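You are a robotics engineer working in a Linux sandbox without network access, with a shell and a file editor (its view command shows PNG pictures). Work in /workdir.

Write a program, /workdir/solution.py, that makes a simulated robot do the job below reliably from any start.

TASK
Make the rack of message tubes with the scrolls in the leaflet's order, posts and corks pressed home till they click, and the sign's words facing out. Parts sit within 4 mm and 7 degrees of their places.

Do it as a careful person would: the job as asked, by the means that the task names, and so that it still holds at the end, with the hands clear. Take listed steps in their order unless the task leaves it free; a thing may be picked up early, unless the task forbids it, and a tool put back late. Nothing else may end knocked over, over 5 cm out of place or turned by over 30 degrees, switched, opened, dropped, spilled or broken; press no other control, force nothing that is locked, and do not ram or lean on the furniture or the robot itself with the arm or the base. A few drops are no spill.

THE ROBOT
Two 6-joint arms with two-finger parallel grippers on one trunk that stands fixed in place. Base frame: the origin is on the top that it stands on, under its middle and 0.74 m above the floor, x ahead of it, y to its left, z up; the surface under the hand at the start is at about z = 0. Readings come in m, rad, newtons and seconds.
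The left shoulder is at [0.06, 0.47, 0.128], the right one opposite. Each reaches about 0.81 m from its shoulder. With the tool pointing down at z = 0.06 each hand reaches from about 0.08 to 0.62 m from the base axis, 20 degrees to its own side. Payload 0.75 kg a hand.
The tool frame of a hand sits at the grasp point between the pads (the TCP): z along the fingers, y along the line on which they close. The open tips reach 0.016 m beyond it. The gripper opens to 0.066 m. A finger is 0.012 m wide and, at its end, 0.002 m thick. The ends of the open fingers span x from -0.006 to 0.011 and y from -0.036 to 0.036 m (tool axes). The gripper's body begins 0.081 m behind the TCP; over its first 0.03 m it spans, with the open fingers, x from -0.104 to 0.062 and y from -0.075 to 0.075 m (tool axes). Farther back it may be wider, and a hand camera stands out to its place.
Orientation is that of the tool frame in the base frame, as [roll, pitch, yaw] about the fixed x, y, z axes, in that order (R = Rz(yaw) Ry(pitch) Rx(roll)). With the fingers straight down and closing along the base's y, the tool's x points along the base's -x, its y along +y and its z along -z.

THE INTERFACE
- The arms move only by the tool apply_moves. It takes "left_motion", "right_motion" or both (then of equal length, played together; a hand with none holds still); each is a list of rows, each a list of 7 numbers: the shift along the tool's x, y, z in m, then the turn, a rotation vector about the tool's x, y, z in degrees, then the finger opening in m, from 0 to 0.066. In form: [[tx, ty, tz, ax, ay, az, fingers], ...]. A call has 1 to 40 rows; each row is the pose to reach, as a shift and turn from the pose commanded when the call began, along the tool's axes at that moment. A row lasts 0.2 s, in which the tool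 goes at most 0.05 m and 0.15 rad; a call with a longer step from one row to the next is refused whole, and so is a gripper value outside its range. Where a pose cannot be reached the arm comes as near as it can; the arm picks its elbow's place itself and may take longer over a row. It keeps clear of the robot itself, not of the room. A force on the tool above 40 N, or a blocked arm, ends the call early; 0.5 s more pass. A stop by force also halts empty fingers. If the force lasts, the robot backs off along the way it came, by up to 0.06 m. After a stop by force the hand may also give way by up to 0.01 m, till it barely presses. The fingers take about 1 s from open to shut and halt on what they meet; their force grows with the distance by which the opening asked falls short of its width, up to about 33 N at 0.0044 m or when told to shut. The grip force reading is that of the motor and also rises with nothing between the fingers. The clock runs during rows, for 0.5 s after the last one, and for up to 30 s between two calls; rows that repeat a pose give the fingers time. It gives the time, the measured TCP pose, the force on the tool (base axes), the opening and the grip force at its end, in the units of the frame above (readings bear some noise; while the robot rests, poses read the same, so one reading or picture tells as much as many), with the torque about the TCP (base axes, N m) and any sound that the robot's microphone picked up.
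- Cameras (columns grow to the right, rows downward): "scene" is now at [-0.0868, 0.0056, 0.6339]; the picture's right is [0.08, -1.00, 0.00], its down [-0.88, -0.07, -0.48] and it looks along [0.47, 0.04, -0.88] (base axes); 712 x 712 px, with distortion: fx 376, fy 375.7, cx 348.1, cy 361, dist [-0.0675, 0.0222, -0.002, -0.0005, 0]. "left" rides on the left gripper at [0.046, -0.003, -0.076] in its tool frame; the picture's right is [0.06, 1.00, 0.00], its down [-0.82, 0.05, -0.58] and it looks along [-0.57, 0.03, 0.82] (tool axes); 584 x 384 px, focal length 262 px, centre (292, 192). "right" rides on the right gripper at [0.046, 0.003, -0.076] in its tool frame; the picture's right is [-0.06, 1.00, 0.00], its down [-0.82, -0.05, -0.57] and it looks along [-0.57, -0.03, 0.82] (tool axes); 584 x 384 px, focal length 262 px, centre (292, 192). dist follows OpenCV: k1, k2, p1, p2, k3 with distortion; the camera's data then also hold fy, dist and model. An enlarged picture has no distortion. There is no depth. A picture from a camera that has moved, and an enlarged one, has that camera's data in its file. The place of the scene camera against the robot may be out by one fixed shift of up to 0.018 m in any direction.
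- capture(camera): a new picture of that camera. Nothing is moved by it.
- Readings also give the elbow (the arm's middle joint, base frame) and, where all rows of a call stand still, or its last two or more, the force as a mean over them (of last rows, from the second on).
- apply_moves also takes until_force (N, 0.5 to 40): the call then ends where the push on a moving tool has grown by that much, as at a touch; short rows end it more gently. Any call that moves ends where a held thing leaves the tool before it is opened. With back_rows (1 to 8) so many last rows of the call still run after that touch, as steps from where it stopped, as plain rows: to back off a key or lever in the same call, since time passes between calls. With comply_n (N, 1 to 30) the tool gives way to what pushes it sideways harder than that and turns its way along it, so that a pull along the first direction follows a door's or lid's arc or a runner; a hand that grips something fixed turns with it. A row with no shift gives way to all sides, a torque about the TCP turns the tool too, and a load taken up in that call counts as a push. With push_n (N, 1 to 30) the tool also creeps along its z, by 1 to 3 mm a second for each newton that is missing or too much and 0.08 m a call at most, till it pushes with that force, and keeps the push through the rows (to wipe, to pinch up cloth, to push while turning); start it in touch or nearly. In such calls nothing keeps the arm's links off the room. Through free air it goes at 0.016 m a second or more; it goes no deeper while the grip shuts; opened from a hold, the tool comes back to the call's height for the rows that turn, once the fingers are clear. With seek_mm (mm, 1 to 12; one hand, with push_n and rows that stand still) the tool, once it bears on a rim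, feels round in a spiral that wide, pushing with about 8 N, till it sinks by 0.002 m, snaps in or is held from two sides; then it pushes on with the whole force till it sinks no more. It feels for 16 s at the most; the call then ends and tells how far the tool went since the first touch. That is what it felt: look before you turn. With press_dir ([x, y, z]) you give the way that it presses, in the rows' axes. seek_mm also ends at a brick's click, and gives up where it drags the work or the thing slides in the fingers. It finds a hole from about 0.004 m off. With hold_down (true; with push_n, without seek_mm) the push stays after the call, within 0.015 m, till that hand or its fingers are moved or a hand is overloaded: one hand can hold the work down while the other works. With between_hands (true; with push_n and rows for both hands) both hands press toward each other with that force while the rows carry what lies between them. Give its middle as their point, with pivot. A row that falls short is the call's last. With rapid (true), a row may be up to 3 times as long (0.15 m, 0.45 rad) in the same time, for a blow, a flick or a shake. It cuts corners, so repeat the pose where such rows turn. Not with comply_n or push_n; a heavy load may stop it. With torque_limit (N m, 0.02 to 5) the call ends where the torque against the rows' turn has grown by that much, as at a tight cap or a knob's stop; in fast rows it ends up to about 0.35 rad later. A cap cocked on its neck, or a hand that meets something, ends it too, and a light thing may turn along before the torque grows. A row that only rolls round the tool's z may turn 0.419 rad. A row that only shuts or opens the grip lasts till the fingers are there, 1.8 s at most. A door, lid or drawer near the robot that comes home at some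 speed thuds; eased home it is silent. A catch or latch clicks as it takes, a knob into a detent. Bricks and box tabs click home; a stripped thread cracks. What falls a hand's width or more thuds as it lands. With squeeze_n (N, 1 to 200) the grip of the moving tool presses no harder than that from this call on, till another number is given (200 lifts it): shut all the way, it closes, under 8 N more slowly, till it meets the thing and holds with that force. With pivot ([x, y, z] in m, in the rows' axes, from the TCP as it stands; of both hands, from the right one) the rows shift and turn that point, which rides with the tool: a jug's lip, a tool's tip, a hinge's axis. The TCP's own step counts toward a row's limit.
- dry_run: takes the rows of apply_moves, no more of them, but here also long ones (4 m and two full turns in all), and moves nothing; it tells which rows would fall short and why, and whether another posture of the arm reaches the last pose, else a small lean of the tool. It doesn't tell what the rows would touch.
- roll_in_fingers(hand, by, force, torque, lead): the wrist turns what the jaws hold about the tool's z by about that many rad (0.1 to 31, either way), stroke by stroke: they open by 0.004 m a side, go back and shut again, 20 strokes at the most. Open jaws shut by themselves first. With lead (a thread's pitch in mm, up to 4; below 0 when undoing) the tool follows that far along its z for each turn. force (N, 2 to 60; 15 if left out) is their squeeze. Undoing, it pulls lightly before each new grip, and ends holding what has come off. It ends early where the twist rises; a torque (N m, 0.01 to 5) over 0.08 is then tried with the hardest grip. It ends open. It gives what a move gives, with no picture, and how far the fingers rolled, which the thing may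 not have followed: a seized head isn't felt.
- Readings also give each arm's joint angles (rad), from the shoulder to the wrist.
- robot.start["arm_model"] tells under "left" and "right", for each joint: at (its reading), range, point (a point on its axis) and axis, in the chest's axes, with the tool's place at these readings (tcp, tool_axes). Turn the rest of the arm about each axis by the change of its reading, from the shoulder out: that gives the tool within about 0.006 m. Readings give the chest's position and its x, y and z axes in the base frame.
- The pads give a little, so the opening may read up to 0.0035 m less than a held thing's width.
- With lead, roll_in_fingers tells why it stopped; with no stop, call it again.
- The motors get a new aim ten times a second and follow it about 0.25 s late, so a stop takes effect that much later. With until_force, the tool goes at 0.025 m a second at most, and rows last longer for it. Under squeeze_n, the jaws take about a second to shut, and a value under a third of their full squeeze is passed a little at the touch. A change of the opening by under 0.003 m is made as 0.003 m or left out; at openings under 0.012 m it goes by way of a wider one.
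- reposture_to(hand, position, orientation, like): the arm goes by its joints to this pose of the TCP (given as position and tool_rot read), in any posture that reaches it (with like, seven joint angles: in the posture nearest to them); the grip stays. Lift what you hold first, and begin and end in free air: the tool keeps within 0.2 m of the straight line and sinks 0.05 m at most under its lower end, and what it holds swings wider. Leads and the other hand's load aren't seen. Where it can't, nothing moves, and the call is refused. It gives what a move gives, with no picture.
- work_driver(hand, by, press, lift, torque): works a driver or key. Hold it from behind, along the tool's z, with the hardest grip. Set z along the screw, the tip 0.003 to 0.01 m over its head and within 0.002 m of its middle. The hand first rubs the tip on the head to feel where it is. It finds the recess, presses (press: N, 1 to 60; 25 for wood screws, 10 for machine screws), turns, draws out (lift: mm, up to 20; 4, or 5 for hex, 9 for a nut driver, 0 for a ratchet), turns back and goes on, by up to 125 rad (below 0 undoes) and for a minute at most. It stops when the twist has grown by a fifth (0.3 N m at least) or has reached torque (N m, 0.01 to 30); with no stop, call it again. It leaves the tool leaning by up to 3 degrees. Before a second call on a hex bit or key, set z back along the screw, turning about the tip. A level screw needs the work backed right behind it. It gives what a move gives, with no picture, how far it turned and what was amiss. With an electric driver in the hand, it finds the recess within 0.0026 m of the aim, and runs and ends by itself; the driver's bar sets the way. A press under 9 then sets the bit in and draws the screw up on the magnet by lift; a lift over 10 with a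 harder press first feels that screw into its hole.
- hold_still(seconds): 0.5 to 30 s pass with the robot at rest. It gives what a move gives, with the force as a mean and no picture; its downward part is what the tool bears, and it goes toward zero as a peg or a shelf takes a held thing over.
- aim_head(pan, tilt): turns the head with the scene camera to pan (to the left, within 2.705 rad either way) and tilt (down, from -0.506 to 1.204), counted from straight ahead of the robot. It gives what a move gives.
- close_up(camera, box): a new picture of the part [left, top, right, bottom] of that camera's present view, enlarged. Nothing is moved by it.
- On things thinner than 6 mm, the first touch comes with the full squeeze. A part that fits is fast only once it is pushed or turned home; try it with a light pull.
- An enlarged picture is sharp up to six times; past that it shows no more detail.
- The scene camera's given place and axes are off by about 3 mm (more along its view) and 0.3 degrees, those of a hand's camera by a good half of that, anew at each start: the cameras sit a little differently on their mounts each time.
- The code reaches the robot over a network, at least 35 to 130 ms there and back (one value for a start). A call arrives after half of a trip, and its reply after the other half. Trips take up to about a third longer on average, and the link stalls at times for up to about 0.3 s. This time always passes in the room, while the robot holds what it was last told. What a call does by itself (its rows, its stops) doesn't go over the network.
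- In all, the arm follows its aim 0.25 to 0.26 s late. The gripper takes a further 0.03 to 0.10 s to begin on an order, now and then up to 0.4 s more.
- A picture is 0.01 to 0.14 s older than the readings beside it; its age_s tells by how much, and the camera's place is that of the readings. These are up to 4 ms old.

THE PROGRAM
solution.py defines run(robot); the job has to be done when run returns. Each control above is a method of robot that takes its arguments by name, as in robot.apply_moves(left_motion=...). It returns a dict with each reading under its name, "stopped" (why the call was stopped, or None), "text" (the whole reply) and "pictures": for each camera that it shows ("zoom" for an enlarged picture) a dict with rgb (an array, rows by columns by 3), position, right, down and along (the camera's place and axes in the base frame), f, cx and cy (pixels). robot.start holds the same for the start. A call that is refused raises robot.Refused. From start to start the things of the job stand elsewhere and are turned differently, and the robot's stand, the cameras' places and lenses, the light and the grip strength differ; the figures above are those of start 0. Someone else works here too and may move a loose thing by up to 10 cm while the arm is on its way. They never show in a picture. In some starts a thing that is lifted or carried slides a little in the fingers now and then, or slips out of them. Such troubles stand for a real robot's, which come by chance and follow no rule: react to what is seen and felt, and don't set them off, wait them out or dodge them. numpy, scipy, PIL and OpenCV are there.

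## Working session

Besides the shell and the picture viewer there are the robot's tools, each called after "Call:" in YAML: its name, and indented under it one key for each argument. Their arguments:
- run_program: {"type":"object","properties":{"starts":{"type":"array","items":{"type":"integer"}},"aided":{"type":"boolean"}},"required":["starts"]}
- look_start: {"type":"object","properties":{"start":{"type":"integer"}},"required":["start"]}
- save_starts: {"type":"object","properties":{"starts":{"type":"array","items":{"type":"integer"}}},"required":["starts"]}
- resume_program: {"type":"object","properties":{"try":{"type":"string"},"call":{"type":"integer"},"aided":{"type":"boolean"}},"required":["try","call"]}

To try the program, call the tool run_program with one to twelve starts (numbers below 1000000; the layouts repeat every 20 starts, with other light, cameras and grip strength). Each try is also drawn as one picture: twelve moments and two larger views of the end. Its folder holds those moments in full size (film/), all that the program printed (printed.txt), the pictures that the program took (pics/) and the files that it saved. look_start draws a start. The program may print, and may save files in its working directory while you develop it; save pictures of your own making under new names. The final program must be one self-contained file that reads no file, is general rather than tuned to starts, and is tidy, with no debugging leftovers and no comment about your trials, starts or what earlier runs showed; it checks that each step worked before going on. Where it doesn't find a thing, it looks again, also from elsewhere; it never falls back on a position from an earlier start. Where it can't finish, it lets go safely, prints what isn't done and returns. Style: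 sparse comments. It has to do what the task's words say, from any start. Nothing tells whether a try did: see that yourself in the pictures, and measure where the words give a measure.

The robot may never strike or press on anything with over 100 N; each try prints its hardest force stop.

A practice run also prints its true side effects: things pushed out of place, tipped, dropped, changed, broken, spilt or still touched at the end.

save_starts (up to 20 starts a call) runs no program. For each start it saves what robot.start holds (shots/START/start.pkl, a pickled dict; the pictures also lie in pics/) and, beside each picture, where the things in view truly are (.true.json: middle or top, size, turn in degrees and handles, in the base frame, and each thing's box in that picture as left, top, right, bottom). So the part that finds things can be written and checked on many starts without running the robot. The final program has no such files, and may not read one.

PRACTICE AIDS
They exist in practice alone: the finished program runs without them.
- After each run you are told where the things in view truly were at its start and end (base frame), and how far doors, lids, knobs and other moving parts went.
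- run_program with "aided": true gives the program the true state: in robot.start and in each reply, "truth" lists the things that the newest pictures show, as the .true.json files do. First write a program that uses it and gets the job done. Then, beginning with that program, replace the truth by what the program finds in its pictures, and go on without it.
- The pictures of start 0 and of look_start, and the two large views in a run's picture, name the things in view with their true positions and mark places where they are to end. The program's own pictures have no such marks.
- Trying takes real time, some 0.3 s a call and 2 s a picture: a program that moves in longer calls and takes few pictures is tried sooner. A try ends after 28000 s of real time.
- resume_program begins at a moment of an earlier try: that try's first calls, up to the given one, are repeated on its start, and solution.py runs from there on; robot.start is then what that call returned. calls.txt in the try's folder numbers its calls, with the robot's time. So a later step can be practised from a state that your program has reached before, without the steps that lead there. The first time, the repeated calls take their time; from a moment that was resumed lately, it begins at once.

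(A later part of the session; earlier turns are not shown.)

```bash
cd /workdir; cat src/a_geometry.py src/b_things.py; cat runs/059_start202/printed.txt; cat runs/059_start203/printed.txt; tail -60 runs/059_start202/calls.txt | cut -c1-220
```

```text
"""Builds the rack of message tubes that the leaflet shows.

All poses are in the frame of the cutting mat (origin on the table under its middle). The mat's
printed grid tells where each camera truly is, and the hand cameras so calibrate the arms.
"""
import copy
import itertools

import cv2
import numpy as np
from numpy.linalg import inv, norm
from scipy.optimize import linear_sum_assignment
from scipy.spatial.transform import Rotation

UP = np.array([0.0, 0.0, 1.0])
DEG = np.pi / 180


class Setback(Exception):
    """Something didn't go as planned; a new look and a new try may mend it."""


class NoRoom(Setback):
    """The hand can't get at a thing in the planned way."""


class Trouble(Exception):
    """The job can't go on."""


# A fit that breaks down on a poor picture counts as a setback too.
SETBACKS = (Setback, ValueError, cv2.error)


# ---------------------------------------------------------------- geometry

def unit(v):
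    return v / (norm(v, axis=-1, keepdims=True) + 1e-12)


def turn(axis, angle):
    angle = np.asarray(angle, float)
    i, j = (axis + 1) % 3, (axis + 2) % 3
    R = np.zeros(angle.shape + (3, 3))
    R[..., axis, axis] = 1
    R[..., i, i] = R[..., j, j] = np.cos(angle)
    R[..., j, i], R[..., i, j] = np.sin(angle), -np.sin(angle)
    return R


def rot(vector):
    return Rotation.from_rotvec(np.array(vector, float)).as_matrix()


def frame(p=(0, 0, 0), R=np.eye(3)):
    p = np.asarray(p, float)
    T = np.zeros(np.broadcast_shapes(p.shape[:-1], R.shape[:-2]) + (4, 4))
    T[..., :3, :3], T[..., :3, 3], T[..., 3, 3] = R, p, 1
    return T


def nudged(T, x):
    return frame(T[..., :3, 3] + x[..., :3], rot(x[..., 3:6]) @ T[..., :3, :3])


def offset(A, B):
    """The nudge that takes pose B to pose A."""
    R = A[..., :3, :3] @ np.swapaxes(B[..., :3, :3], -1, -2)
    return np.concatenate([A[..., :3, 3] - B[..., :3, 3], Rotation.from_matrix(R).as_rotvec()], -1)


def lifted(T, dz):
    return frame(np.multiply.outer(dz, UP)) @ T


def levelled(T, z):
    return frame([*T[:2, 3], z], turn(2, np.arctan2(T[1, 0], T[0, 0])))


def carry(T, points):
    return points @ np.swapaxes(T[..., :3, :3], -1, -2) + T[..., None, :3, 3]


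def lattice(*axes):
    return np.stack(np.meshgrid(*axes, indexing='ij'), -1).reshape(-1, len(axes))


def segment(a, b, step):
    """Edges are rows of a point and a direction."""
    a, b = np.array(a, float), np.array(b, float)
    n = max(2, int(norm(b - a) / step))
    return np.c_[a + (b - a) * (np.arange(n)[:, None] + 0.5) / n, np.tile(unit(b - a), (n, 1))]


def rectangle(x, y, half_x, half_y, z, step):
    corners = [(x + i * half_x, y + j * half_y, z) for i, j in ((-1, 1), (-1, -1), (1, -1), (1, 1))]
    return np.vstack([segment(corners[k - 1], corners[k], step) for k in range(4)])


def circle(x, y, r, z, step):
    a = np.linspace(0, 2 * np.pi, max(8, int(2 * np.pi * r / step)), endpoint=False)
    return np.c_[x + r * np.cos(a), y + r * np.sin(a), z + 0 * a, -np.sin(a), np.cos(a), 0 * a]


def placed(T, edges):
    return np.c_[carry(T, edges[:, :3]), edges[:, 3:] @ T[:3, :3].T]


def solve(residual, prior, scale, x=None, rounds=4):
    """Robust least squares with a prior about zero; gives the solution and the data's information."""
    x = np.zeros(len(prior)) if x is None else x
    for _ in range(rounds):
        r = residual(x)
        J = np.stack([(residual(x + e * 1e-5) - r) / 1e-5 for e in np.eye(len(x))], 1)
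        w = 1 / (1 + (r / scale) ** 2) ** 2 / scale ** 2
        info = J.T @ (J * w[:, None])
        x = x - np.linalg.solve(info + prior, J.T @ (w * r) + prior @ x)
    return x, info


def weights(*sigmas):
    return np.diag(1 / np.hstack(sigmas) ** 2)


# ---------------------------------------------------------------- the things of the job

MAT_HALF, MAT_TOP = np.array([0.16, 0.40]), 0.010
GRID_PITCH, TABLE_END = 0.010, 0.605
ROW_X, POCKETS, STUDS = 0.008, np.arange(2, -3, -1) * 0.040, (0.110, -0.110)
SLOT_X = -0.026
BASE_HEIGHT, POCKET_DEPTH, SLOT_DEPTH = 0.016, 0.006, 0.006
POST_BODY, SOCKET_RADIUS = 0.040, 0.0042

# A solid is (radius or box half sizes, bottom, top); a hole is (x, y, radius) in the top face.
SOLIDS = {
    'post': [(0.009, 0, POST_BODY), (0.004, POST_BODY, 0.050)],
    'tube': [(0.01275, 0, 0.085)],
    'cork': [(0.008, 0, 0.009), (0.0125, 0.009, 0.0205)],
    'scroll': [(0.0065, 0, 0.066)],
    'plate': [((0.022, 0.125), 0, 0.006)],
    'sign': [((0.0025, 0.040), 0, 0.030)],
    'base': [((0.036, 0.125), 0, BASE_HEIGHT)],
    'tube block': [((0.022, 0.125), 0, 0.016)],
    'scroll block': [((0.018, 0.115), 0, 0.022)],
    'leaflet': [((0.001, 0.2125), 0, 0.302)],
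    'plate stand': [((0.015, 0.004), 0, 0.008)],
    'sign stand': [((0.012, 0.026), 0, 0.010)],
}
HOLES = {
    'plate': [(0, y, 0.0134) for y in POCKETS] + [(0, y, 0.005) for y in STUDS],
    'base': [(ROW_X, y, 0.0134) for y in POCKETS],
    'tube block': [(0, k * 0.050, 0.0135) for k in range(-2, 3)],
    'scroll block': [(0, k * 0.047, 0.0075) for k in range(-2, 3)],
}
TUBE_WALLS = [(0.01275, 0.002, 0.085), (0.010, 0.004, 0.085)]
ROUND = ('post', 'tube', 'cork', 'scroll')
UNLIKE_ENDS = ROUND[:3]
# The turns that leave a thing's outline nearly as it was.
FLIPS = {kind: frame([0, 0, z], turn(0, np.pi))
         for kind, z in (('post', POST_BODY), ('tube', 0.085), ('cork', 0.0205), ('scroll', 0.066))}


class Thing:
    """A thing with its origin at its bottom; it moves along with its bearer, a hand or another thing."""
    surety, doubtful = 0.03, False

    def __init__(self, kind, pose, hue=None):
        self.kind, self.hue = kind, hue
        self.bearer, self.seat, self.riders = None, pose, []
        self.solids = SOLIDS[kind]
        self.length = self.solids[-1][2]
        self.radius = max(np.ravel(s[0])[0] for s in self.solids)

    @property
    def pose(self):
        return self.bearer.pose @ self.seat if self.bearer else self.seat

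    @pose.setter
    def pose(self, T):
        self.seat = inv(self.bearer.pose) @ T if self.bearer else T

    def rest_on(self, bearer, pose):
        self.bearer = bearer
        self.pose = pose

    def at(self, x=0.0, y=0.0, z=0.0):
        return self.pose[:3] @ [x, y, z, 1]

    @property
    def middle(self):
        return self.at(z=self.length / 2)

    @property
    def standing(self):
        return self.pose[2, 2] > 0.9

    def hides(self, eye, points, grow=-0.0003):
        """Which of the points the thing hides from the eye."""
        back = inv(self.pose)
        P = carry(back, points)
        d = carry(back, eye[None]) - P
        d = np.where(abs(d) < 1e-9, 1e-9, d)
        hidden = np.zeros(len(P), bool)
        for size, bottom, top in self.solids:
            spans = [((bottom - grow - P[:, 2]) / d[:, 2], (top + grow - P[:, 2]) / d[:, 2])]
            if self.kind in ROUND:
                a = (d[:, :2] ** 2).sum(1)
                b = (d[:, :2] * P[:, :2]).sum(1) / a
                s = np.sqrt(np.maximum(b * b - ((P[:, :2] ** 2).sum(1) - (size + grow) ** 2) / a, 0))
                spans.append((-b - s, -b + s))
            else:
                spans += [((-h - grow - P[:, k]) / d[:, k], (h + grow - P[:, k]) / d[:, k])
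                          for k, h in enumerate(size)]
            spans = np.sort(spans, 1)
            hidden |= np.maximum(spans[:, 0].max(0), 0) < np.minimum(spans[:, 1].min(0), 1)
        return hidden

    def contour(self, eye, step=0.002):
        """The edges that show from the eye, in the thing's own frame."""
        e = carry(inv(self.pose), eye[None])[0]
        edges = [circle(*hole, self.length, step) for hole in HOLES.get(self.kind, [])]
        for size, bottom, top in TUBE_WALLS if self.kind == 'tube' else self.solids:
            if self.kind in ROUND:
                spread = np.arccos(min(1, size / (norm(e[:2]) + 1e-9)))
                sides = [size * np.array([np.cos(a), np.sin(a)])
                         for a in np.arctan2(e[1], e[0]) + np.array([-spread, spread])]
                edges += [circle(0, 0, size, z, step) for z in (bottom, top)]
            else:
                sides = lattice([-1, 1], [-1, 1]) * size
                edges += [rectangle(0, 0, *size, z, 2 * step) for z in (bottom, top)]
            edges += [segment((*p, bottom), (*p, top), step) for p in sides]
        if self.kind == 'post':
            edges.append(circle(0, 0, SOCKET_RADIUS, 0, step / 2))
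        if self.kind == 'base':
            edges.append(rectangle(SLOT_X, 0, 0.00275, 0.0405, self.length, 2 * step))
        edges = np.vstack(edges + [placed(t.seat, t.contour(eye, 2 * step)) for t in self.riders])
        if self.kind == 'tube':
            return edges
        return edges[~self.hides(eye, carry(self.pose, edges[:, :3]), -0.0001)]

    def corners(self):
        """Points whose hull is the thing, in its own frame."""
        rims = [circle(0, 0, size, z, 0.006) if self.kind in ROUND else rectangle(0, 0, *size, z, 0.008)
                for size, *ends in self.solids for z in ends]
        return np.vstack(rims)[:, :3]

    def footprints(self):
        """Rows of x, y, yaw, half length, half width, corner radius, top."""
        if self.kind in ROUND and abs(self.pose[2, 2]) > 0.9:
            return [(*self.at(z=(bottom + top) / 2)[:2], 0, 0, 0, r, max(self.at(z=bottom)[2], self.at(z=top)[2]))
                    for r, bottom, top in self.solids]
        if self.kind == 'leaflet':
            yaw, half = np.arctan2(-self.pose[0, 1], self.pose[1, 1]), self.solids[0][0][1]
            return [(*(self.at(z=z)[:2] + [0.1, 0]), yaw, 0.1, half, 0, self.at(z=z + 0.03)[2])
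                    for z in np.arange(0, self.length, 0.03)]
        P = carry(self.pose, self.corners())
        (x, y), (w, h), angle = cv2.minAreaRect(P[:, :2].astype('f4') * 1000)
        return [(x / 1000, y / 1000, angle * DEG, w / 2000, h / 2000, 0, P[:, 2].max())]


def lowest(thing, pose=None):
    return carry(thing.pose if pose is None else pose, thing.corners())[:, 2].min()


def hidden_by(things, eye, points, grow=-0.0003):
    hidden = np.zeros(len(points), bool)
    for thing in things:
        hidden |= thing.hides(eye, points, grow)
    return hidden


def distances(footprints, points):
    """Distance of each point from the nearest of the upright columns."""
    nearest = np.full(points.shape[:-1], 1.0)
    lo, hi = points.reshape(-1, 3).min(0), points.reshape(-1, 3).max(0)
    for x, y, yaw, half_x, half_y, r, top in footprints:
        reach = np.hypot(half_x, half_y) + r + 0.04
        if top + 0.04 < lo[2] or (lo[:2] - reach > (x, y)).any() or (hi[:2] + reach < (x, y)).any():
            continue
        dx, dy = points[..., 0] - x, points[..., 1] - y
        c, s = np.cos(yaw), np.sin(yaw)
        u, v = abs(c * dx + s * dy) - half_x, abs(c * dy - s * dx) - half_y
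        side = np.hypot(np.maximum(u, 0), np.maximum(v, 0)) + np.minimum(np.maximum(u, v), 0) - r
        above = points[..., 2] - top
        d = np.hypot(np.maximum(side, 0), np.maximum(above, 0)) + np.minimum(np.maximum(side, above), 0)
        nearest = np.minimum(nearest, d)
    return nearest


def floor_at(xy):
    return np.where((abs(xy[..., :2]) < MAT_HALF).all(-1), MAT_TOP, 0.0)


setback: the cork is not where it was
setback: the sign has left its place
setback: no sign is to be seen
setback: no sign is to be seen
setback: no sign is to be seen
setback: no sign is to be seen
setback: no sign is to be seen
not done: too many setbacks; still to mount: 1 x sign
setback: the tube is not where it was
setback: the tube is not where it was
setback: the tube can't be gripped as it is needed
setback: the tube is not where it was
setback: the tube can't be gripped as it is needed
setback: the tube can't be gripped as it is needed
not done: too many setbacks; still to mount: 1 x tube, 5 x scroll, 5 x cork, 1 x sign
877 1247.7 s capture
878 1251.7 s apply_moves
879 1254.1 s apply_moves
880 1255.0 s apply_moves
881 1255.1 s capture
882 1257.1 s apply_moves
883 1257.9 s apply_moves
884 1258.0 s capture
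885 1261.2 s apply_moves
886 1262.0 s apply_moves
887 1262.1 s capture
888 1267.7 s apply_moves
889 1268.6 s apply_moves
890 1268.7 s capture
891 1277.5 s apply_moves
892 1278.9 s apply_moves
893 1279.7 s apply_moves
894 1279.8 s capture
895 1283.2 s apply_moves
896 1284.4 s apply_moves
897 1291.1 s apply_moves
898 1291.9 s reposture_to
899 1292.0 s close_up
900 1292.1 s close_up
901 1292.3 s close_up
902 1294.2 s apply_moves
903 1295.1 s apply_moves
904 1295.2 s capture
905 1297.2 s apply_moves
906 1298.0 s apply_moves
907 1298.1 s capture
908 1301.5 s apply_moves
909 1302.3 s apply_moves
910 1302.4 s capture
911 1308.0 s apply_moves
912 1308.9 s apply_moves
913 1309.0 s capture
914 1311.0 s apply_moves
915 1311.8 s apply_moves
916 1311.9 s capture
917 1315.7 s apply_moves
918 1317.9 s apply_moves
919 1318.8 s apply_moves
920 1318.9 s capture
921 1320.9 s apply_moves
922 1321.8 s apply_moves
923 1321.9 s capture
924 1325.3 s apply_moves
925 1326.1 s apply_moves
926 1326.2 s capture
927 1331.8 s apply_moves
928 1332.6 s apply_moves
929 1332.7 s capture
930 1334.7 s apply_moves
931 1335.5 s apply_moves
932 1335.6 s capture
933 1339.2 s apply_moves
934 1340.4 s apply_moves
935 1344.1 s apply_moves
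936 1344.9 s reposture_to
```

View /workdir/runs/059_start203/film.png

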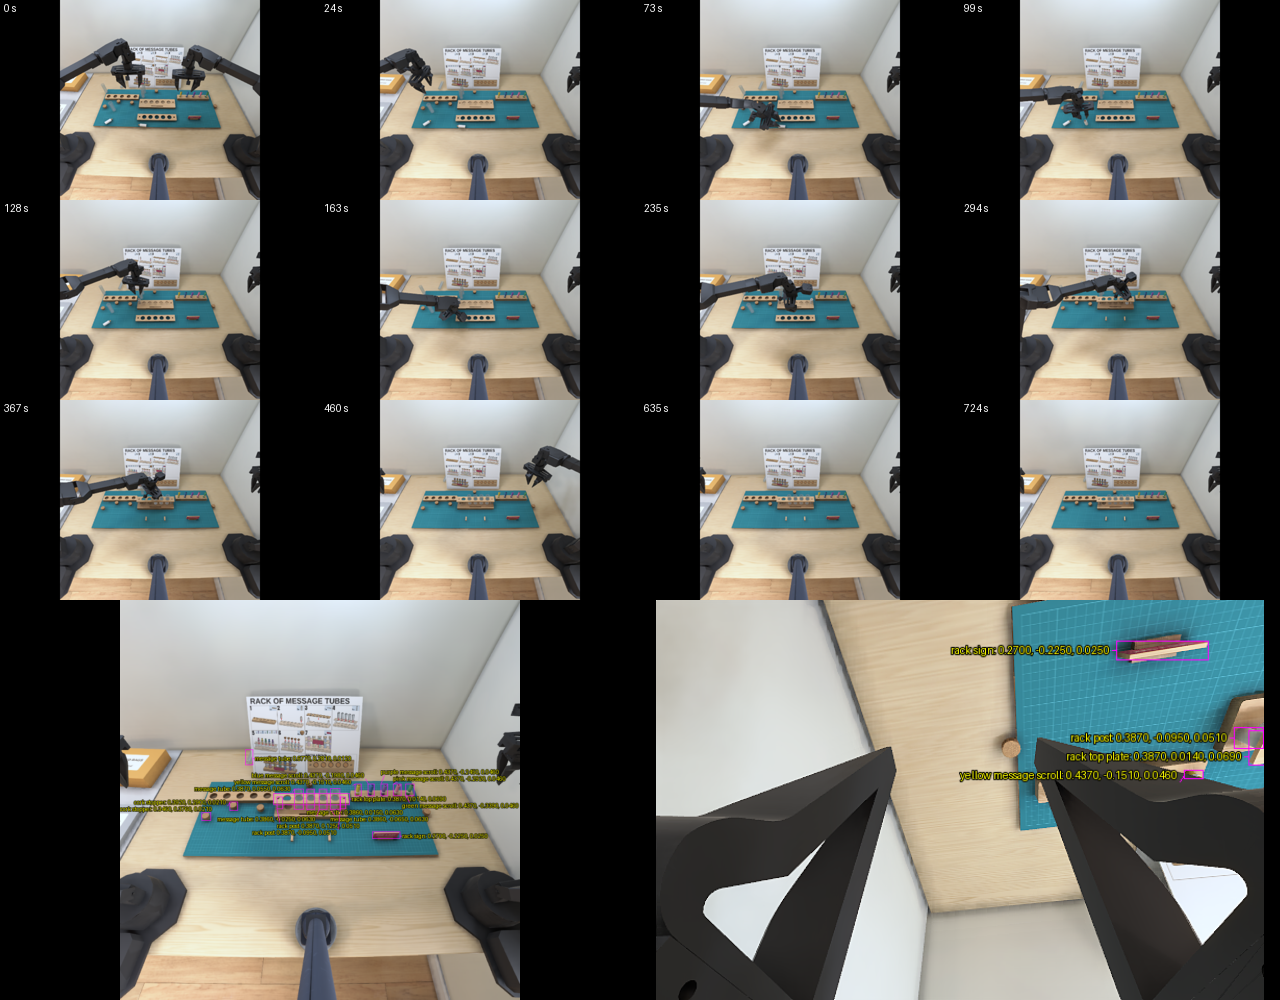

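```bash
cd /workdir; ls runs/059_start203; ls runs/059_start203/pics | grep png | wc -l; cat dev/raw.py; cat dev/devtail.py; cat dev/p4.py; cat dev/p2.py
```

```text
calls.txt
film
film.png
pics
printed.txt
solution.py
134
import cv2,sys,glob
sys.path.insert(0,'/workdir/dev'); import logwrap
d='/workdir/runs/%s_start%s/pics/'%tuple(sys.argv[1].split('/')); ims=[]
for n in sys.argv[2].split(','):
    im=cv2.imread(glob.glob(d+'%03d_*.png'%int(n))[0])[:,:,::-1]
    if im.shape[:2]==(384,584): im=im[:,100:484]
    im=np.ascontiguousarray(cv2.resize(im,(400,400),interpolation=cv2.INTER_AREA)) if (np:=__import__('numpy')) else 0
    cv2.putText(im,n,(4,18),0,.6,(255,255,0),2); ims.append(im)
logwrap.show(ims,min(4,len(ims)))


import sys,os,time,pickle,traceback,functools; sys.path.insert(0,'/workdir/dev')
import logwrap
np.set_printoptions(precision=1,suppress=True,linewidth=200)
QUIET=[]; IMG={}; ROBOT=None; LOG=[]; SITE=None
def calls(): return len(ROBOT.log)-1 if isinstance(ROBOT,logwrap.Rec) else ROBOT.i
def note(*a):
    t='[%d] '%calls()+' '.join('%.3g'%x if isinstance(x,(float,np.floating)) else str(x) for x in a)
    if isinstance(ROBOT,logwrap.Rec): open('notes.txt','a').write(t+'\n')
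    else: LOG.append(t)
def picture(view,things,col=(255,0,0)):
    img=IMG.get(id(view.rgb),(0,None))[1]
    for t in things: img=logwrap.draw(view,placed(t.pose,visible_edges(view,t,SITE.things if SITE and t.bearer not in SITE.arms else [])[0]),col,img=img)
    if len(IMG)>6: IMG.pop(next(iter(IMG)))
    IMG[id(view.rgb)]=view.rgb,img; d='' if isinstance(ROBOT,logwrap.Rec) else '/workdir/v/'
    cv2.imwrite(d+'o%04d%s.jpg'%(calls(),'s'*(view.rgb.shape[1]!=584)),(view.rgb if img is None else img)[:,:,::-1],[1,92])
def wrap(robot):
    global ROBOT
    ROBOT=robot if isinstance(robot,logwrap.Replay) else logwrap.Rec(robot); return ROBOT
def hook(owner,name):
    def deco(f):
        old=owner[name] if isinstance(owner,dict) else getattr(owner,name)
        new=lambda *a,**k: f(old,*a,**k)
        if isinstance(owner,dict): owner[name]=new
        else: setattr(owner,name,new)
    return deco
G=globals()
@hook(G,'refit')
def _(old,thing,views,others,prior,reach):
    c=frame([0,0,thing.length/2]); b=thing.pose@c; r=old(thing,views,others,prior,reach)
    note('  fit',thing.kind,'r%d'%(reach*1e3),offset(thing.pose@c,b)*1e3,r,'' if getattr(views[0],'located',1) else 'unlocated')
    for v in views:
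        if reach<.01 and not QUIET: picture(v,[thing],(255,255,0) if thing.bearer in SITE.arms else (255,0,0))
    return r
@hook(Arm,'peck')
def _(old,s,goal,*a):
    old(s,goal,*a); note('  peck',-s.error(goal,s.held.seat[:3,3] if s.held else np.zeros(3))*1e3,'push %.1f'%s.push)
@hook(G,'enter')
def _(old,arm,*a,**k):
    note('ENTER',arm.held.kind,arm.side,'tilt',tilt(arm.pose)); r=old(arm,*a,**k); note('ENTERED',int(r)); return r
@hook(G,'let_go')
def _(old,site,arm,b,pose):
    note('LETGO',arm.held.kind,(arm.held.at()-pose[:3,3])*1e3); old(site,arm,b,pose)
@hook(Arm,'sink')
def _(old,s,goal,about,*a):
    n=calls(); r=old(s,goal,about,*a); note('  sink',calls()-n,-s.error(goal,about)*1e3,'push %.1f'%s.push,s.robot.heard); return r
@hook(Arm,'bear')
def _(old,s,f,about,*a):
    old(s,f,about,*a); note('   bear',f,-s.error(a[0],about)*1e3,'F',ROBOT.log[-1][2][s.side+'_ft_force'] if isinstance(ROBOT,logwrap.Rec) else '',s.robot.heard)
@hook(Arm,'grip')
def _(old,s,*a,**k):
    old(s,*a,**k); note('  grip',a[0]*1e3,s.width*1e3)
def tilt(T): return round(np.arccos(-T[2,2])/DEG)
@hook(G,'plan')
def _(old,site,things,goal,*a,**k):
    t=time.process_time(); r=old(site,things,goal,*a,**k)
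    if r[1]: note('PLAN',r[1].kind,'cost',r[0],r[2].side,'from',r[1].middle*1e3,'up %.1f'%r[1].pose[2,2],'pitch',round(np.arctan2(-r[3][0,2],-r[3][2,2])/DEG),'goal' if r[4] is goal else (r[4][:3,3]*1e3,round(r[4][2,2])),'cpu %.1f'%(time.process_time()-t))
    else: note('PLAN none',things[0].kind)
    return r
@hook(Site,'survey')
def _(old,s,*a):
    QUIET.append(1)
    try: r=old(s,*a)
    finally: QUIET.pop()
    note('SURVEY',' '.join('%s%s:%.2f'%(t.kind[0],(t.middle*1e3).round().astype(int),t.score) for t in s.things if t.kind in ROUND and not t.bearer and hasattr(t,'score'))); picture(s.scene,s.things); return r
@hook(Site,'in_order')
def _(old,s,h):
    r=old(s,h); note('ORDER',[[tuple(x) for x in h].index(x) for x in r],np.array(r).ravel()*100); return r
@hook(G,'withdraw')
def _(old,s):
    note('RECOVER'); return old(s)
@hook(G,'inspect')
def _(old,s,part,y):
    r=old(s,part,y); note('INSPECT',part.kind,int(r[0]),r[1]*1e3); return r
@hook(G,'refit_ends')
def _(old,t,*a):
    z=t.pose[:3,2].copy(); s=t.surety; r=old(t,*a)
    if t.surety!=s: note('ENDS',t.kind,'up %.1f'%t.pose[2,2],s,t.surety,'FLIPPED'*int(z@t.pose[:3,2]<0))
    return r
@hook(Site,'__init__')
def _(old,s,*a):
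    global SITE; SITE=s; old(s,*a)
@hook(Setback,'__init__')
def _(old,s,*a):
    old(s,*a); note('SETBACK',*a)
def dump(site,k):
    L=site.robot; keep=L.robot,L.start,getattr(site,'scene',None); L.robot=L.start=site.scene=None
    try: open('state%02d_%d.pkl'%(k,calls()),'wb').write(logwrap.dumps(site,G))
    finally:
        L.robot,L.start,site.scene=keep
STEP=[0]
@hook(G,'persist')
def _(old,site,action,*a):
    if isinstance(ROBOT,logwrap.Rec): dump(site,STEP[0]); ROBOT.save()
    note('STEP',STEP[0],*a[:2]); STEP[0]+=1
    return old(site,action,*a)
@hook(G,'run')
def _(old,robot):
    global SITE
    robot=wrap(robot)
    try:
        if os.path.exists('/workdir/dev/resume.txt') and robot.start['t']>1:
            f=[l for l in open('/workdir/dev/resume.txt').read().split() if abs(pickle.load(open(os.path.dirname(l)+'/log.pkl','rb'))[int(l[:-4].split('_')[-1])][2]['t']-robot.start['t'])<.2][0]
            site=SITE=logwrap.loads(open(f,'rb').read(),G); site.robot.robot=robot; STEP[0]=int(os.path.basename(f)[5:7])
            for step in list(steps(site))[STEP[0]:]: persist(site,*step)
            retire(site)
        else: old(robot)
    except Trouble as e: print('not done',e)
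    except logwrap.Done: raise
    except Exception as e: note(traceback.format_exc()); print('CRASH',repr(e)[:200])
    finally: robot.save()
# replays the first survey of recorded runs; prints the loose parts found and compares with the notes of the run
import sys,re,glob; sys.path.insert(0,'/workdir/dev')
exec(open('/workdir/solution.py').read())
for d in sys.argv[1:]:
    ROBOT=logwrap.Replay(d); QUIET[:]=[1]; LOG[:]=[]; t=time.process_time()
    try:
        s=Site(ROBOT); s.orient(); s.survey()
    except BaseException as e: print(d,'FAIL',repr(e)); continue
    g=lambda l:[(k,np.array(p.split(),float),float(sc)) for k,p,sc in re.findall(r'(\w)\[(.*?)\]:(\S+)',l)]
    new=g(LOG[-1]); old=g([l for l in open(d+'/notes.txt') if 'SURVEY' in l][0])
    out=[]
    for k,p,sc in old:
        m=min([(norm(p-q),s2,q) for k2,q,s2 in new if k2==k] or [(99,0,0)],key=lambda x:x[0])
        if m[0]>2.5 or abs(m[1]-sc)>.06: out.append('%s%s:%.2f->%s:%.2f'%(k,p,sc,m[2],m[1]))
    print(d[-12:],len(old),len(new),'%.0fs'%(time.process_time()-t),'corks',[round(c.pose[2,2],1) for c in s.all('cork')],out,flush=True)
import sys; sys.path.insert(0,'/workdir/dev')
exec(open('/workdir/solution.py').read())
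import glob
for run in ('057_start109','057_start149','057_start129'):
    d='/workdir/runs/'+run; ROBOT=logwrap.Replay(d)
    s=SITE=logwrap.loads(open(glob.glob(d+'/state09_*')[0],'rb').read(),G)
    t=s.loose('tube')[0]; print(run,t.middle*1e3,t.pose[:3,2]*100,'leaflet',s.one('leaflet').pose[:3,3]*1e3,s.one('leaflet').pose[:3,1]*100)
    holds=holds_for('tube'); sp=s.space(t); arm=s.arms[0]
    tools = spins('tube', t.pose) @ inv(holds)[:, None]
    hovers = sp.hover(tools, lowest(t))
    q, above = arm.joints_for(tools), arm.joints_for(hovers)
    ok = arm.reaches(q) & arm.reaches(above) & (abs(q - above).max(-1) < 1.2) & (tools[..., 2, 2] < -0.45)
    points, margin = gripper_points(OPENING['tube'])
    for h,k in zip(*np.nonzero(ok)):
        P=carry(tools[h,k],points); D=distances(sp.footprints,P)-margin
        g=(distances([(0, 0, 0, *MAT_HALF, 0, MAT_TOP), (0, 0, 0, 9, 9, 0, 0)], P) - margin).min()
        if D.min()>-0.012 and g>-0.005: print('  pitch',round(PITCHES[h]/DEG),k,'room %.1f ground %.1f'%(D.min()*1e3,g*1e3),points[D.argmin()]*1e3,P[D.argmin()]*1e3,'elbow %.2f'%above[h,k,2])
    print('  reach ok',ok.sum(1))
```

```bash
cd /workdir; ls runs/059_start203/pics | grep png | tr '\n' ' '; echo; ls runs/059_start203/film; grep -n "close_up" runs/059_start203/calls.txt | awk '{printf "%s@%s ", $1,$2}'; echo; cat src/c_view.py | sed -n 1,60p >/dev/null
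```

```text
000_left.png 000_right.png 000_scene.png 004_scene.png 005_zoom.png 006_zoom.png 007_zoom.png 008_zoom.png 009_zoom.png 013_left.png 016_left.png 020_left.png 024_left.png 027_left.png 032_right.png 036_right.png 040_right.png 044_right.png 047_right.png 053_left.png 054_zoom.png 064_left.png 065_zoom.png 075_left.png 076_zoom.png 086_left.png 087_zoom.png 103_left.png 104_zoom.png 114_left.png 115_zoom.png 124_left.png 125_zoom.png 135_left.png 136_zoom.png 148_right.png 149_zoom.png 158_right.png 159_zoom.png 179_left.png 188_left.png 189_zoom.png 199_left.png 200_zoom.png 203_left.png 204_zoom.png 213_left.png 214_zoom.png 229_left.png 230_zoom.png 233_left.png 234_zoom.png 243_left.png 244_zoom.png 259_left.png 260_zoom.png 263_left.png 264_zoom.png 273_left.png 274_zoom.png 287_left.png 288_zoom.png 291_left.png 292_zoom.png 300_left.png 301_zoom.png 315_left.png 316_zoom.png 320_left.png 321_zoom.png 326_zoom.png 327_zoom.png 328_zoom.png 331_left.png 334_left.png 337_left.png 341_left.png 344_left.png 348_right.png 351_right.png 354_right.png 358_right.png 361_right.png 365_left.png 366_zoom.png 372_zoom.png 373_zoom.png 374_zoom.png 377_left.png 380_left.png 383_left.png 386_left.png 391_right.png 394_right.png 397_right.png 403_zoom.png 404_zoom.png 405_zoom.png 409_left.png 412_left.png 415_left.png 418_left.png 421_left.png 425_right.png 428_right.png 432_right.png 435_right.png 438_right.png 441_right.png 442_zoom.png 449_zoom.png 450_zoom.png 451_zoom.png 454_left.png 457_left.png 460_left.png 463_left.png 466_left.png 471_right.png 474_right.png 477_right.png 480_right.png 483_right.png 490_zoom.png 491_zoom.png 492_zoom.png 495_left.png 498_left.png 501_left.png 504_left.png 508_right.png 511_right.png 514_right.png 518_right.png 
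00_0s.png
01_24s.png
02_73s.png
03_99s.png
04_128s.png
05_163s.png
06_235s.png
07_294s.png
08_367s.png
09_460s.png
10_635s.png
11_724s.png
5:5@4.8 6:6@5.0 7:7@5.2 8:8@5.3 9:9@7.5 45:45@73.4 54:54@86.8 63:63@99.2 72:72@112.1 87:87@134.5 96:96@147.2 105:105@159.4 114:114@173.4 126:126@193.1 135:135@206.6 161:161@248.6 171:171@261.9 175:175@266.6 184:184@279.1 199:199@298.6 203:203@302.4 212:212@314.8 227:227@334.4 231:231@340.0 240:240@353.7 253:253@371.5 257:257@375.3 266:266@386.4 280:280@405.3 284:284@412.3 289:289@420.8 290:290@420.9 291:291@421.0 327:327@480.8 332:332@488.6 333:333@488.8 334:334@488.9 362:362@539.1 363:363@539.3 364:364@539.4 399:399@600.9 405:405@610.0 406:406@610.2 407:407@610.3 444:444@671.2 445:445@671.3 446:446@671.5 
```

```bash
cd /workdir; cat src/d_find.py
```

```text
# ---------------------------------------------------------------- finding things

WHITE = ('tube', 'post')
PLATE_STAND, HOLE_FLOOR, LEAFLET_LEAN = 0.008, 0.003, 0.535
# A cork may lie on its cap's rim alone, or aslant with its plug down too.
CORK_SLANT = 31 * DEG
LEAST_SCORE, TRUSTED_SCORE, SURE_SCORE = 0.5, 0.92, 1.05
# Glass shows weaker edges and colour than the other parts.
GLASS_SHARE = 0.78


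def ramp(value, low, high):
    return np.clip((value - low) / (high - low), 0, 1)


def tones(view):
    """The picture's colours with the camera's cast taken out: the mat is near (-0.7, 0.3), the table (0.3, 0)."""
    if view.tones is None:
        c, g = (cv2.GaussianBlur(a, (0, 0), 1.2) for a in (view.warmth, view.green))
        lit = (view.free > 0.5) & (view.grey > np.log(45)) & (view.image.max(2) < 248)
        mat = lit & (view.teal > 0.9)
        cold, teal = (np.median(a[mat]) if mat.sum() > 500 else usual for a, usual in ((c, -0.75), (g, 0.3)))
        wood = lit & (c > cold + 0.85)
        warm = np.median(c[wood]) if wood.sum() > 3000 else cold + 1.12
        view.tones = np.dstack([(c - warm) / (warm - cold) + 0.3, g - teal + 0.3]).astype('f4')
    return view.tones


def likeness(view, kind, hue=None):
    """How much each pixel has the colour of such a thing, from 0 to 1."""
    c, g = np.moveaxis(tones(view), 2, 0)
    glare = 0.14 * ramp(view.image[..., 0], 225, 252) + 0.04 * ramp(view.image[..., 1], 235, 252)
    if kind == 'tube':
        like = ramp(c, -0.58, -0.48) * ramp(c + glare, 0.25, 0.17) * ramp(g, 0.3, 0.22) * ramp(view.grey, 3.9, 4.3)
    elif kind == 'post':
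        like = ramp(c, -0.3, -0.2) * ramp(c + glare, 0.23, 0.16) * ramp(view.grey, 4.2, 4.7)
    elif kind == 'cork':
        like = ramp(c, 0.33, 0.43) * ramp(g, 0.16, 0.08) * ramp(g, -0.25, -0.15)
    elif kind == 'sign':
        like = ramp(g, -0.15, -0.3) * ramp(c, -0.1, 0.05)
    elif kind == 'scroll':
        like = ramp(np.hypot(c - hue[0], g - hue[1]), 0.3, 0.15)
    else:
        like = ramp(c, 0.0, 0.2) * ramp(g, -0.3, -0.15)
    return (like * view.free).astype('f4')


def resting(kind):
    """The ways in which a thing can rest, as turns and the height of its middle over the floor."""
    thing = Thing(kind, np.eye(4))
    half = thing.length / 2
    if kind in ROUND:
        ways, slants = [(np.eye(3), half)], [(0, thing.radius)]
        if kind == 'cork':
            ways.append((turn(0, np.pi), half))
            slants.append((CORK_SLANT, thing.radius - 0.0005))
        return ways + [(turn(2, a * DEG) @ turn(1, np.pi / 2 - s), h) for a in range(0, 360, 15) for s, h in slants]
    yaws = [turn(2, a * DEG) for a in range(-90, 90, 6)]
    return [(R, half + stand) for R in yaws for stand in ((PLATE_STAND, 0) if kind == 'plate' else (0,))]


def probes(view, thing, R, middles):
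    """Pixels on and just beside a thing for each place of its middle."""
    if thing.kind not in ROUND:
        (hx, hy), h = thing.solids[0][0], thing.length / 2
        on = lattice([-0.8 * hx, 0.8 * hx], np.linspace(-0.92, 0.92, 7) * hy, [h] if hx > 0.01 else [0, 0.7 * h])
        off = np.vstack([lattice([hx + 0.005], np.linspace(-0.9, 0.9, 5) * hy, [h + 0.003]),
                         lattice([-hx - 0.005], np.linspace(-0.9, 0.9, 5) * hy, [-h - 0.005]),
                         lattice([-0.5 * hx, 0.5 * hx], [-hy - 0.009, hy + 0.009], [0])])
        return (view.project(middles[:, None] + P @ R.T) for P in (on, off))
    rays = unit(middles - view.eye)[:, None]
    axis = R[:, 2]
    side = unit(np.cross(rays, axis + 1e-4))
    ahead = np.cross(side, rays)
    half, ways = thing.length / 2, np.array([[-1], [1]])
    low, high = {'post': (-0.025, 0.015), 'cork': (-0.002, 0.0105)}.get(thing.kind, (-half, half))
    spine = middles[:, None] + np.linspace(low, high, 6 if thing.kind != 'cork' else 2)[:, None] * axis
    cap = thing.radius * abs(rays @ axis)[..., None] * ahead
    ends = np.concatenate([spine[:, :1] - 0.6 * cap, spine[:, -1:] + 0.6 * cap], 1)
    on = [spine + k * thing.radius * side for k in (-0.65, 0, 0.65)] + [ends]
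    off = [spine + k * (thing.radius + 0.004) * side for k in (-1, 1)]
    beyond = middles[:, None] + ways * (half * axis + cap + 0.004 * ahead)
    off += [beyond + k * thing.radius * side for k in (-0.4, 0.4)]
    return (view.project(np.concatenate(P, 1)) for P in (on, off))


def colour_score(views, thing, R, middles):
    """How much more of the thing's colour lies within its outline than around it."""
    total, weight = 0, 1e-6
    for view in views:
        like, clear = view.likeness
        on, off = probes(view, thing, R, middles)
        seen = view.sample(clear, on).mean(1)
        inside = view.sample(like, on).mean(1) / (seen + 1e-6)
        around = view.sample(like, off).mean(1) / np.maximum(view.sample(clear, off).mean(1), 0.5)
        w = seen ** 2 * (1 if view is views[0] else np.clip(0.2 / norm(middles - view.eye, axis=1), 0, 0.8) ** 2)
        total, weight = total + w * (inside - 0.7 * around), weight + w
    return total / np.maximum(weight, 0.3)


def map_likeness(view, kind, hue, known):
    """Keeps the likeness with the view, leaving out the known things that are of such a colour."""
    clear = view.free.copy()
    for thing in known:
        if thing.kind in ('leaflet', kind) or (thing.kind in WHITE) == (kind in WHITE):
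            view.blot(clear, carry(thing.pose, thing.corners()))
    view.likeness = likeness(view, kind, hue) * clear, clear


def guesses(views, kind, hue, area, count):
    """Groups of rival poses of rest, within the area (two corners), whose outline holds the thing's colour."""
    thing, view = Thing(kind, np.eye(4), hue), views[0]
    like = view.likeness[0]
    xy = lattice(*(np.arange(lo, hi, 0.003 if kind in ROUND else 0.004) for lo, hi in zip(*area)))
    outside = (abs(xy) - MAT_HALF).max(1)
    size = int(2.2 * min(thing.radius, 0.007) * view.f / norm(np.r_[xy.mean(0), 0] - view.eye)) + 1
    near = cv2.blur(like, (size, size))
    found = []
    for R, height in resting(kind):
        middles = np.c_[xy, floor_at(xy) + height]
        upright = abs(R[2, 2]) > 0.9
        if kind in ROUND and upright:
            middles = middles[(outside < 0) | (outside > 0.6 * thing.radius)]
        spot = R @ [0.8 * thing.radius * (kind == 'plate'), 0, (0.012 - height) * (kind == 'tube' and upright)]
        middles = middles[view.sample(near, view.project(middles + spot)) > 0.3]
        if len(middles):
            middles = middles[np.argsort(-colour_score(views[:1], thing, R, middles))[:count * (60 if upright else 12)]]
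            found += [(score, R, m) for score, m in zip(colour_score(views, thing, R, middles), middles) if score > 0.2]
    if not found:
        return
    _, turns, middles = (np.array(a) for a in zip(*sorted(found, key=lambda f: -f[0])))
    axes = turns[:, :, 2 if kind in ROUND else 1]
    sight = unit(middles - view.eye)
    left = np.ones(len(middles), bool)
    while left.any():
        lead = left.argmax()
        apart = np.cross(middles - middles[lead], sight[lead])
        lengthwise = unit(np.cross(axes[lead], sight[lead]))
        sideways = norm(apart - np.outer(apart @ lengthwise, lengthwise), axis=1)
        group = left & (sideways < 0.014) & (norm(apart, axis=1) < max(0.018, 0.45 * thing.length))
        left &= ~group
        poses = []
        while group.any() and len(poses) < {'cork': 11, 'tube': 4, 'post': 3, 'scroll': 3}.get(kind, 1):
            i = group.argmax()
            turned = (abs(axes @ axes[i]) < 0.85) | (abs(abs(axes[:, 2]) - abs(axes[i, 2])) > 0.3)
            group &= turned | (norm((middles - middles[i]) * [1, 1, 4], axis=1) > 0.025)
            poses.append(frame(middles[i], turns[i]) @ frame([0, 0, -thing.length / 2]))
        flip = {'base': frame(R=turn(2, np.pi)), 'post': FLIPS['post'], 'cork': FLIPS['cork']}.get(kind)
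        poses += [pose @ flip for pose in poses if flip is not None and not 0.1 < pose[2, 2] < 0.9]
        yield [Thing(kind, pose, hue) for pose in poses]


def in_block(kind, hue, known):
    """Such things as they would stand in the holes of their block."""
    return [Thing(kind, block.pose @ frame([x, y, HOLE_FLOOR]), hue)
            for block in known if block.kind == kind + ' block' for x, y, _ in HOLES[block.kind]]


def visible_edges(view, thing, others):
    edges = thing.contour(view.eye)
    world = placed(thing.pose, edges)
    keep = view.sees(world[:, :3]) & (world[:, 2] > floor_at(world) - 0.002)
    near = [t for t in others if t is not thing and (t.kind, thing.kind) != ('tube', 'scroll')
            and norm(np.cross(t.middle - view.eye, unit(thing.middle - view.eye))) < 0.2]
    return edges[keep & ~hidden_by(near, view.eye, world[:, :3])], len(edges)


def search_edges(thing, views, others, prior, reach):
    """The nudge that lays most of the thing's edges on steps in colour (cross-entropy search)."""
    tables = []
    for view in views:
        edges = placed(thing.pose, visible_edges(view, thing, others)[0])
        score, s, uv, n = view.profiles(edges, reach * view.f / norm(thing.middle - view.eye))
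        slope = ((view.project(edges[:, None, :3] + 1e-4 * np.eye(3)) - uv[:, None]) * n[:, None]).sum(2) / 1e-4
        J = np.c_[slope, np.cross(edges[:, :3] - thing.middle, slope)] / (s[1] - s[0])
        tables.append((view, (score / (score + 0.12)).astype('f4'), J))
    random = np.random.default_rng(0)
    mean = np.zeros(6)
    spread = inv(prior + weights([0.6 * reach] * 3, [0.6 * reach / norm(thing.corners().std(0))] * 3))
    for _ in range(5):
        X = random.multivariate_normal(mean, spread, 500)
        X[0] = mean
        gain = -0.5 * ((X @ prior) * X).sum(1)
        for view, score, J in tables:
            if len(J):
                where = np.dstack(np.broadcast_arrays(X @ J.T + score.shape[1] // 2, np.arange(len(J))))
                gain += 0.7 * view.sample(score, where).sum(1)
        best = X[np.argsort(-gain)[:12]]
        mean, spread = best[0], np.cov(best.T) + 0.05 * spread
    return mean


def fit(thing, views, others, prior, reach):
    """Moves the thing by up to the reach, till its edges lie on those in the pictures."""
    centre = frame([0, 0, thing.length / 2])
    start = thing.pose @ centre
    if thing.kind in ROUND:
        prior = prior + 1e6 * np.outer(*[np.r_[0, 0, 0, thing.pose[:3, 2]]] * 2)
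    x = search_edges(thing, views, others, prior, reach)
    thing.pose = nudged(start, x) @ inv(centre)

    def misfit(x):
        pose = nudged(start, x)
        return np.concatenate([((v.project(carry(pose, P)) - q) * n).sum(1) for v, P, q, n in found])

    for reach in (0.0012, 0.0007):
        found = []
        for view in views:
            edges, _ = visible_edges(view, thing, others)
            pixels = max(1.5, reach * view.f / norm(thing.middle - view.eye))
            strength, q, n = view.find_edges(placed(thing.pose, edges), pixels)
            ok = strength > 0.04
            weight = ramp(strength[ok, None], -0.1, 0.2) / pixels
            found.append((view, edges[ok, :3] - centre[:3, 3], q[ok], n[ok] * weight))
        x, _ = solve(misfit, prior * 3, 0.45, x, 3)
        thing.pose = nudged(start, x) @ inv(centre)


def support(thing, views, others):
    """The share of the thing's edges that the pictures bear out."""
    total = count = 0
    for view in views:
        edges, whole = visible_edges(view, thing, others)
        edges = placed(thing.pose, edges)
        near = max(0.8, 0.0004 * view.f / norm(thing.middle - view.eye))
        strength, q, n = view.find_edges(edges, 2.5 * near)
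        miss = ((view.project(edges[:, :3]) - q) * n).sum(1)
        total += (ramp(strength, 0.03, 0.15) * np.exp(-0.5 * (miss / near) ** 2)).sum()
        count += len(edges) + 0.1 * (whole - len(edges))
    return total / max(count, 1)


def enough(thing, level):
    return level * (GLASS_SHARE if thing.kind == 'tube' else 1)


def refit(thing, views, others, prior, reach):
    """Fits the thing and gives its support. Depth is unsure, so a part that comes out under the floor is raised."""
    fit(thing, views, others, prior, reach)
    borne_out, corners = support(thing, views, others), carry(thing.pose, thing.corners())
    if thing.kind in ROUND:
        thing.pose = lifted(thing.pose, max(0, floor_at(corners).min() - 0.0015 - corners[:, 2].min()))
    return borne_out


def refit_ends(thing, views, others, prior, reach):
    """Like refit, but turns a part end for end once all its pictures so far speak for that."""
    if thing.kind not in UNLIKE_ENDS or thing.kind == 'post' and thing.standing and not thing.bearer:
        return refit(thing, views, others, prior, reach)
    rival = Thing(thing.kind, thing.pose @ FLIPS[thing.kind])
    own, other = (refit(t, views, [t for t in others if t is not thing], prior, reach) for t in (thing, rival))
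    thing.surety = min(thing.surety, 0.1) + own - other
    if thing.surety < 0:
        thing.pose, thing.surety = rival.pose, -thing.surety
    return max(own, other)


def prior_about(thing, pivot, shifts, turns):
    """How freely the thing may shift along, and turn about, the axes of the pivot frame."""
    A = np.kron(np.eye(2), pivot[:3, :3].T)
    A[:3, 3:] = pivot[:3, :3].T @ np.cross(np.eye(3), pivot[:3, 3] - thing.middle).T
    return A.T @ weights(shifts, turns) @ A


def rest_prior(thing):
    """How freely a thing that rests on the table or the mat may differ from a guess."""
    if thing.kind not in ROUND or abs(thing.pose[2, 2]) > 0.9:
        return weights([0.01, 0.01, 0.004 if thing.kind == 'plate' else 0.0007], [0.005, 0.005, 0.3])
    off_mat = (abs(carry(thing.pose, thing.corners())[:, :2]) - MAT_HALF).max(1)
    if off_mat.min() < 0.012 and off_mat.max() > -0.012:
        return weights([0.01, 0.01, 0.005], [0.2] * 3)
    tipping = np.r_[0, 0, 0, unit(np.cross(UP, thing.pose[:3, 2]))] / 0.005
    return weights([0.01, 0.01, 0.0007], [0.3] * 3) + np.outer(tipping, tipping)


def witnesses(thing, views):
    """The first view, and the two others that show the thing best."""
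    corners = carry(thing.pose, thing.corners())
    worth = [view.sees(corners).mean() ** 3 / norm(thing.middle - view.eye) for view in views[1:]]
    return views[:1] + [views[1 + i] for i in np.argsort(worth)[::-1][:2] if worth[i] > 1]


def appraise(thing, views, known):
    """Fits a guess and tells how well it is borne out in edges and colour."""
    views = witnesses(thing, views)
    reach = 0.008 if thing.kind in ROUND else 0.014
    fit(thing, views[:1], known, rest_prior(thing), reach)
    if len(views) > 1:
        fit(thing, views, known, rest_prior(thing), 0.005)
    thing.colour = colour_score(views, thing, thing.pose[:3, :3], thing.middle[None])[0]
    thing.edge = support(thing, views, known)
    steep = abs(thing.pose[2, 2])
    unlikely = 0.2 * (steep > 0.9 and abs(lowest(thing) - floor_at(thing.middle)) > 0.006) + 0.06 * (0.1 < steep < 0.9)
    unlikely += 0.04 * (thing.kind == 'cork' and not thing.standing)
    return thing.edge + 0.5 * thing.colour - unlikely * (thing.kind in ROUND)


def overlap(view, a, b):
    """The share of the smaller outline that two things have in common."""
    hulls = [cv2.convexHull(view.project(carry(t.pose, t.corners())).astype('f4')) for t in (a, b)]
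    return cv2.intersectConvexConvex(*hulls)[0] / min(cv2.contourArea(h) for h in hulls)


def clash(view, a, b):
    sunk = distances(b.footprints(), carry(a.pose, a.corners())).min() < -0.003
    if b.kind not in ROUND and a.kind in ROUND:
        return sunk and not a.standing or a.kind == 'cork' and overlap(view, a, b) > 0.8
    return sunk or overlap(view, a, b) > (0.75 if a.kind == b.kind else 0.9)


def find(views, kind, count, area, known, hue=None):
    """The best borne out things of a kind beside the known ones, so many at the most."""
    for view in views:
        map_likeness(view, kind, hue, known)
    housed = [t for t in in_block(kind, hue, known) if (area[0] < t.at()[:2]).all() and (t.at()[:2] < area[1]).all()
              and colour_score(views, t, t.pose[:3, :3], t.middle[None])[0] > 0.15]
    found, spare = [], 2 + bool(housed)
    for group in itertools.chain([housed], guesses(views, kind, hue, area, count)):
        group = [t for t in group if not any(overlap(views[0], t, other) > 0.8 for other in found)]
        for thing in group:
            thing.score = appraise(thing, views, known)
        good = [t for t in group if t.score > LEAST_SCORE and not any(clash(views[0], t, other) for other in known)]
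        ranked, found = sorted(found + good, key=lambda t: -t.score), []
        for thing in ranked:
            if not any(clash(views[0], thing, other) for other in found):
                found.append(thing)
        spare -= bool(group) and (len(found) >= count or not good)
        if spare < 0 or len(found) >= count and found[count - 1].score > SURE_SCORE:
            break
    return found[:count]


def find_leaflet(view):
    """The leaflet leans back behind the mat, and is the only thing there that is full of print."""
    (_, half), _, height = SOLIDS['leaflet'][0]
    ys, zs = np.arange(-0.7, 0.7, 0.002), np.arange(0.4 * height, height, 0.002)
    sheet = carry(frame([MAT_HALF[0] + 0.03, 0, 0], turn(1, LEAFLET_LEAN)), lattice([0], ys, zs))
    grey = view.sample(view.grey, view.project(sheet)).reshape(len(ys), len(zs))
    ink = ramp(cv2.morphologyEx(grey, cv2.MORPH_BLACKHAT, np.ones((7, 7))), 0.1, 0.3).mean(1)
    y = ys[np.convolve(ramp(ink, 0.02, 0.08), np.hanning(int(half / 0.001) + 20) ** 0.2, 'same').argmax()]
    tries = [Thing('leaflet', frame([MAT_HALF[0] + dx, y + dy, 0], turn(1, LEAFLET_LEAN)))
             for dx, dy in lattice([0.025, 0.05], [-0.03, -0.01, 0.01])]
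    scores = [refit(t, [view], [], weights([0.02, 0.02, 0.002], [0.003, 0.02, 0.03]), 0.02) for t in tries]
    return [tries[np.argmax(scores)]] if max(scores) > 0.3 else []
```

```bash
cd /workdir; python3 dev/raw.py 059/203 7,8,9,16,20,320,321,326,327,328,365,366
```

```text
(no output)
```

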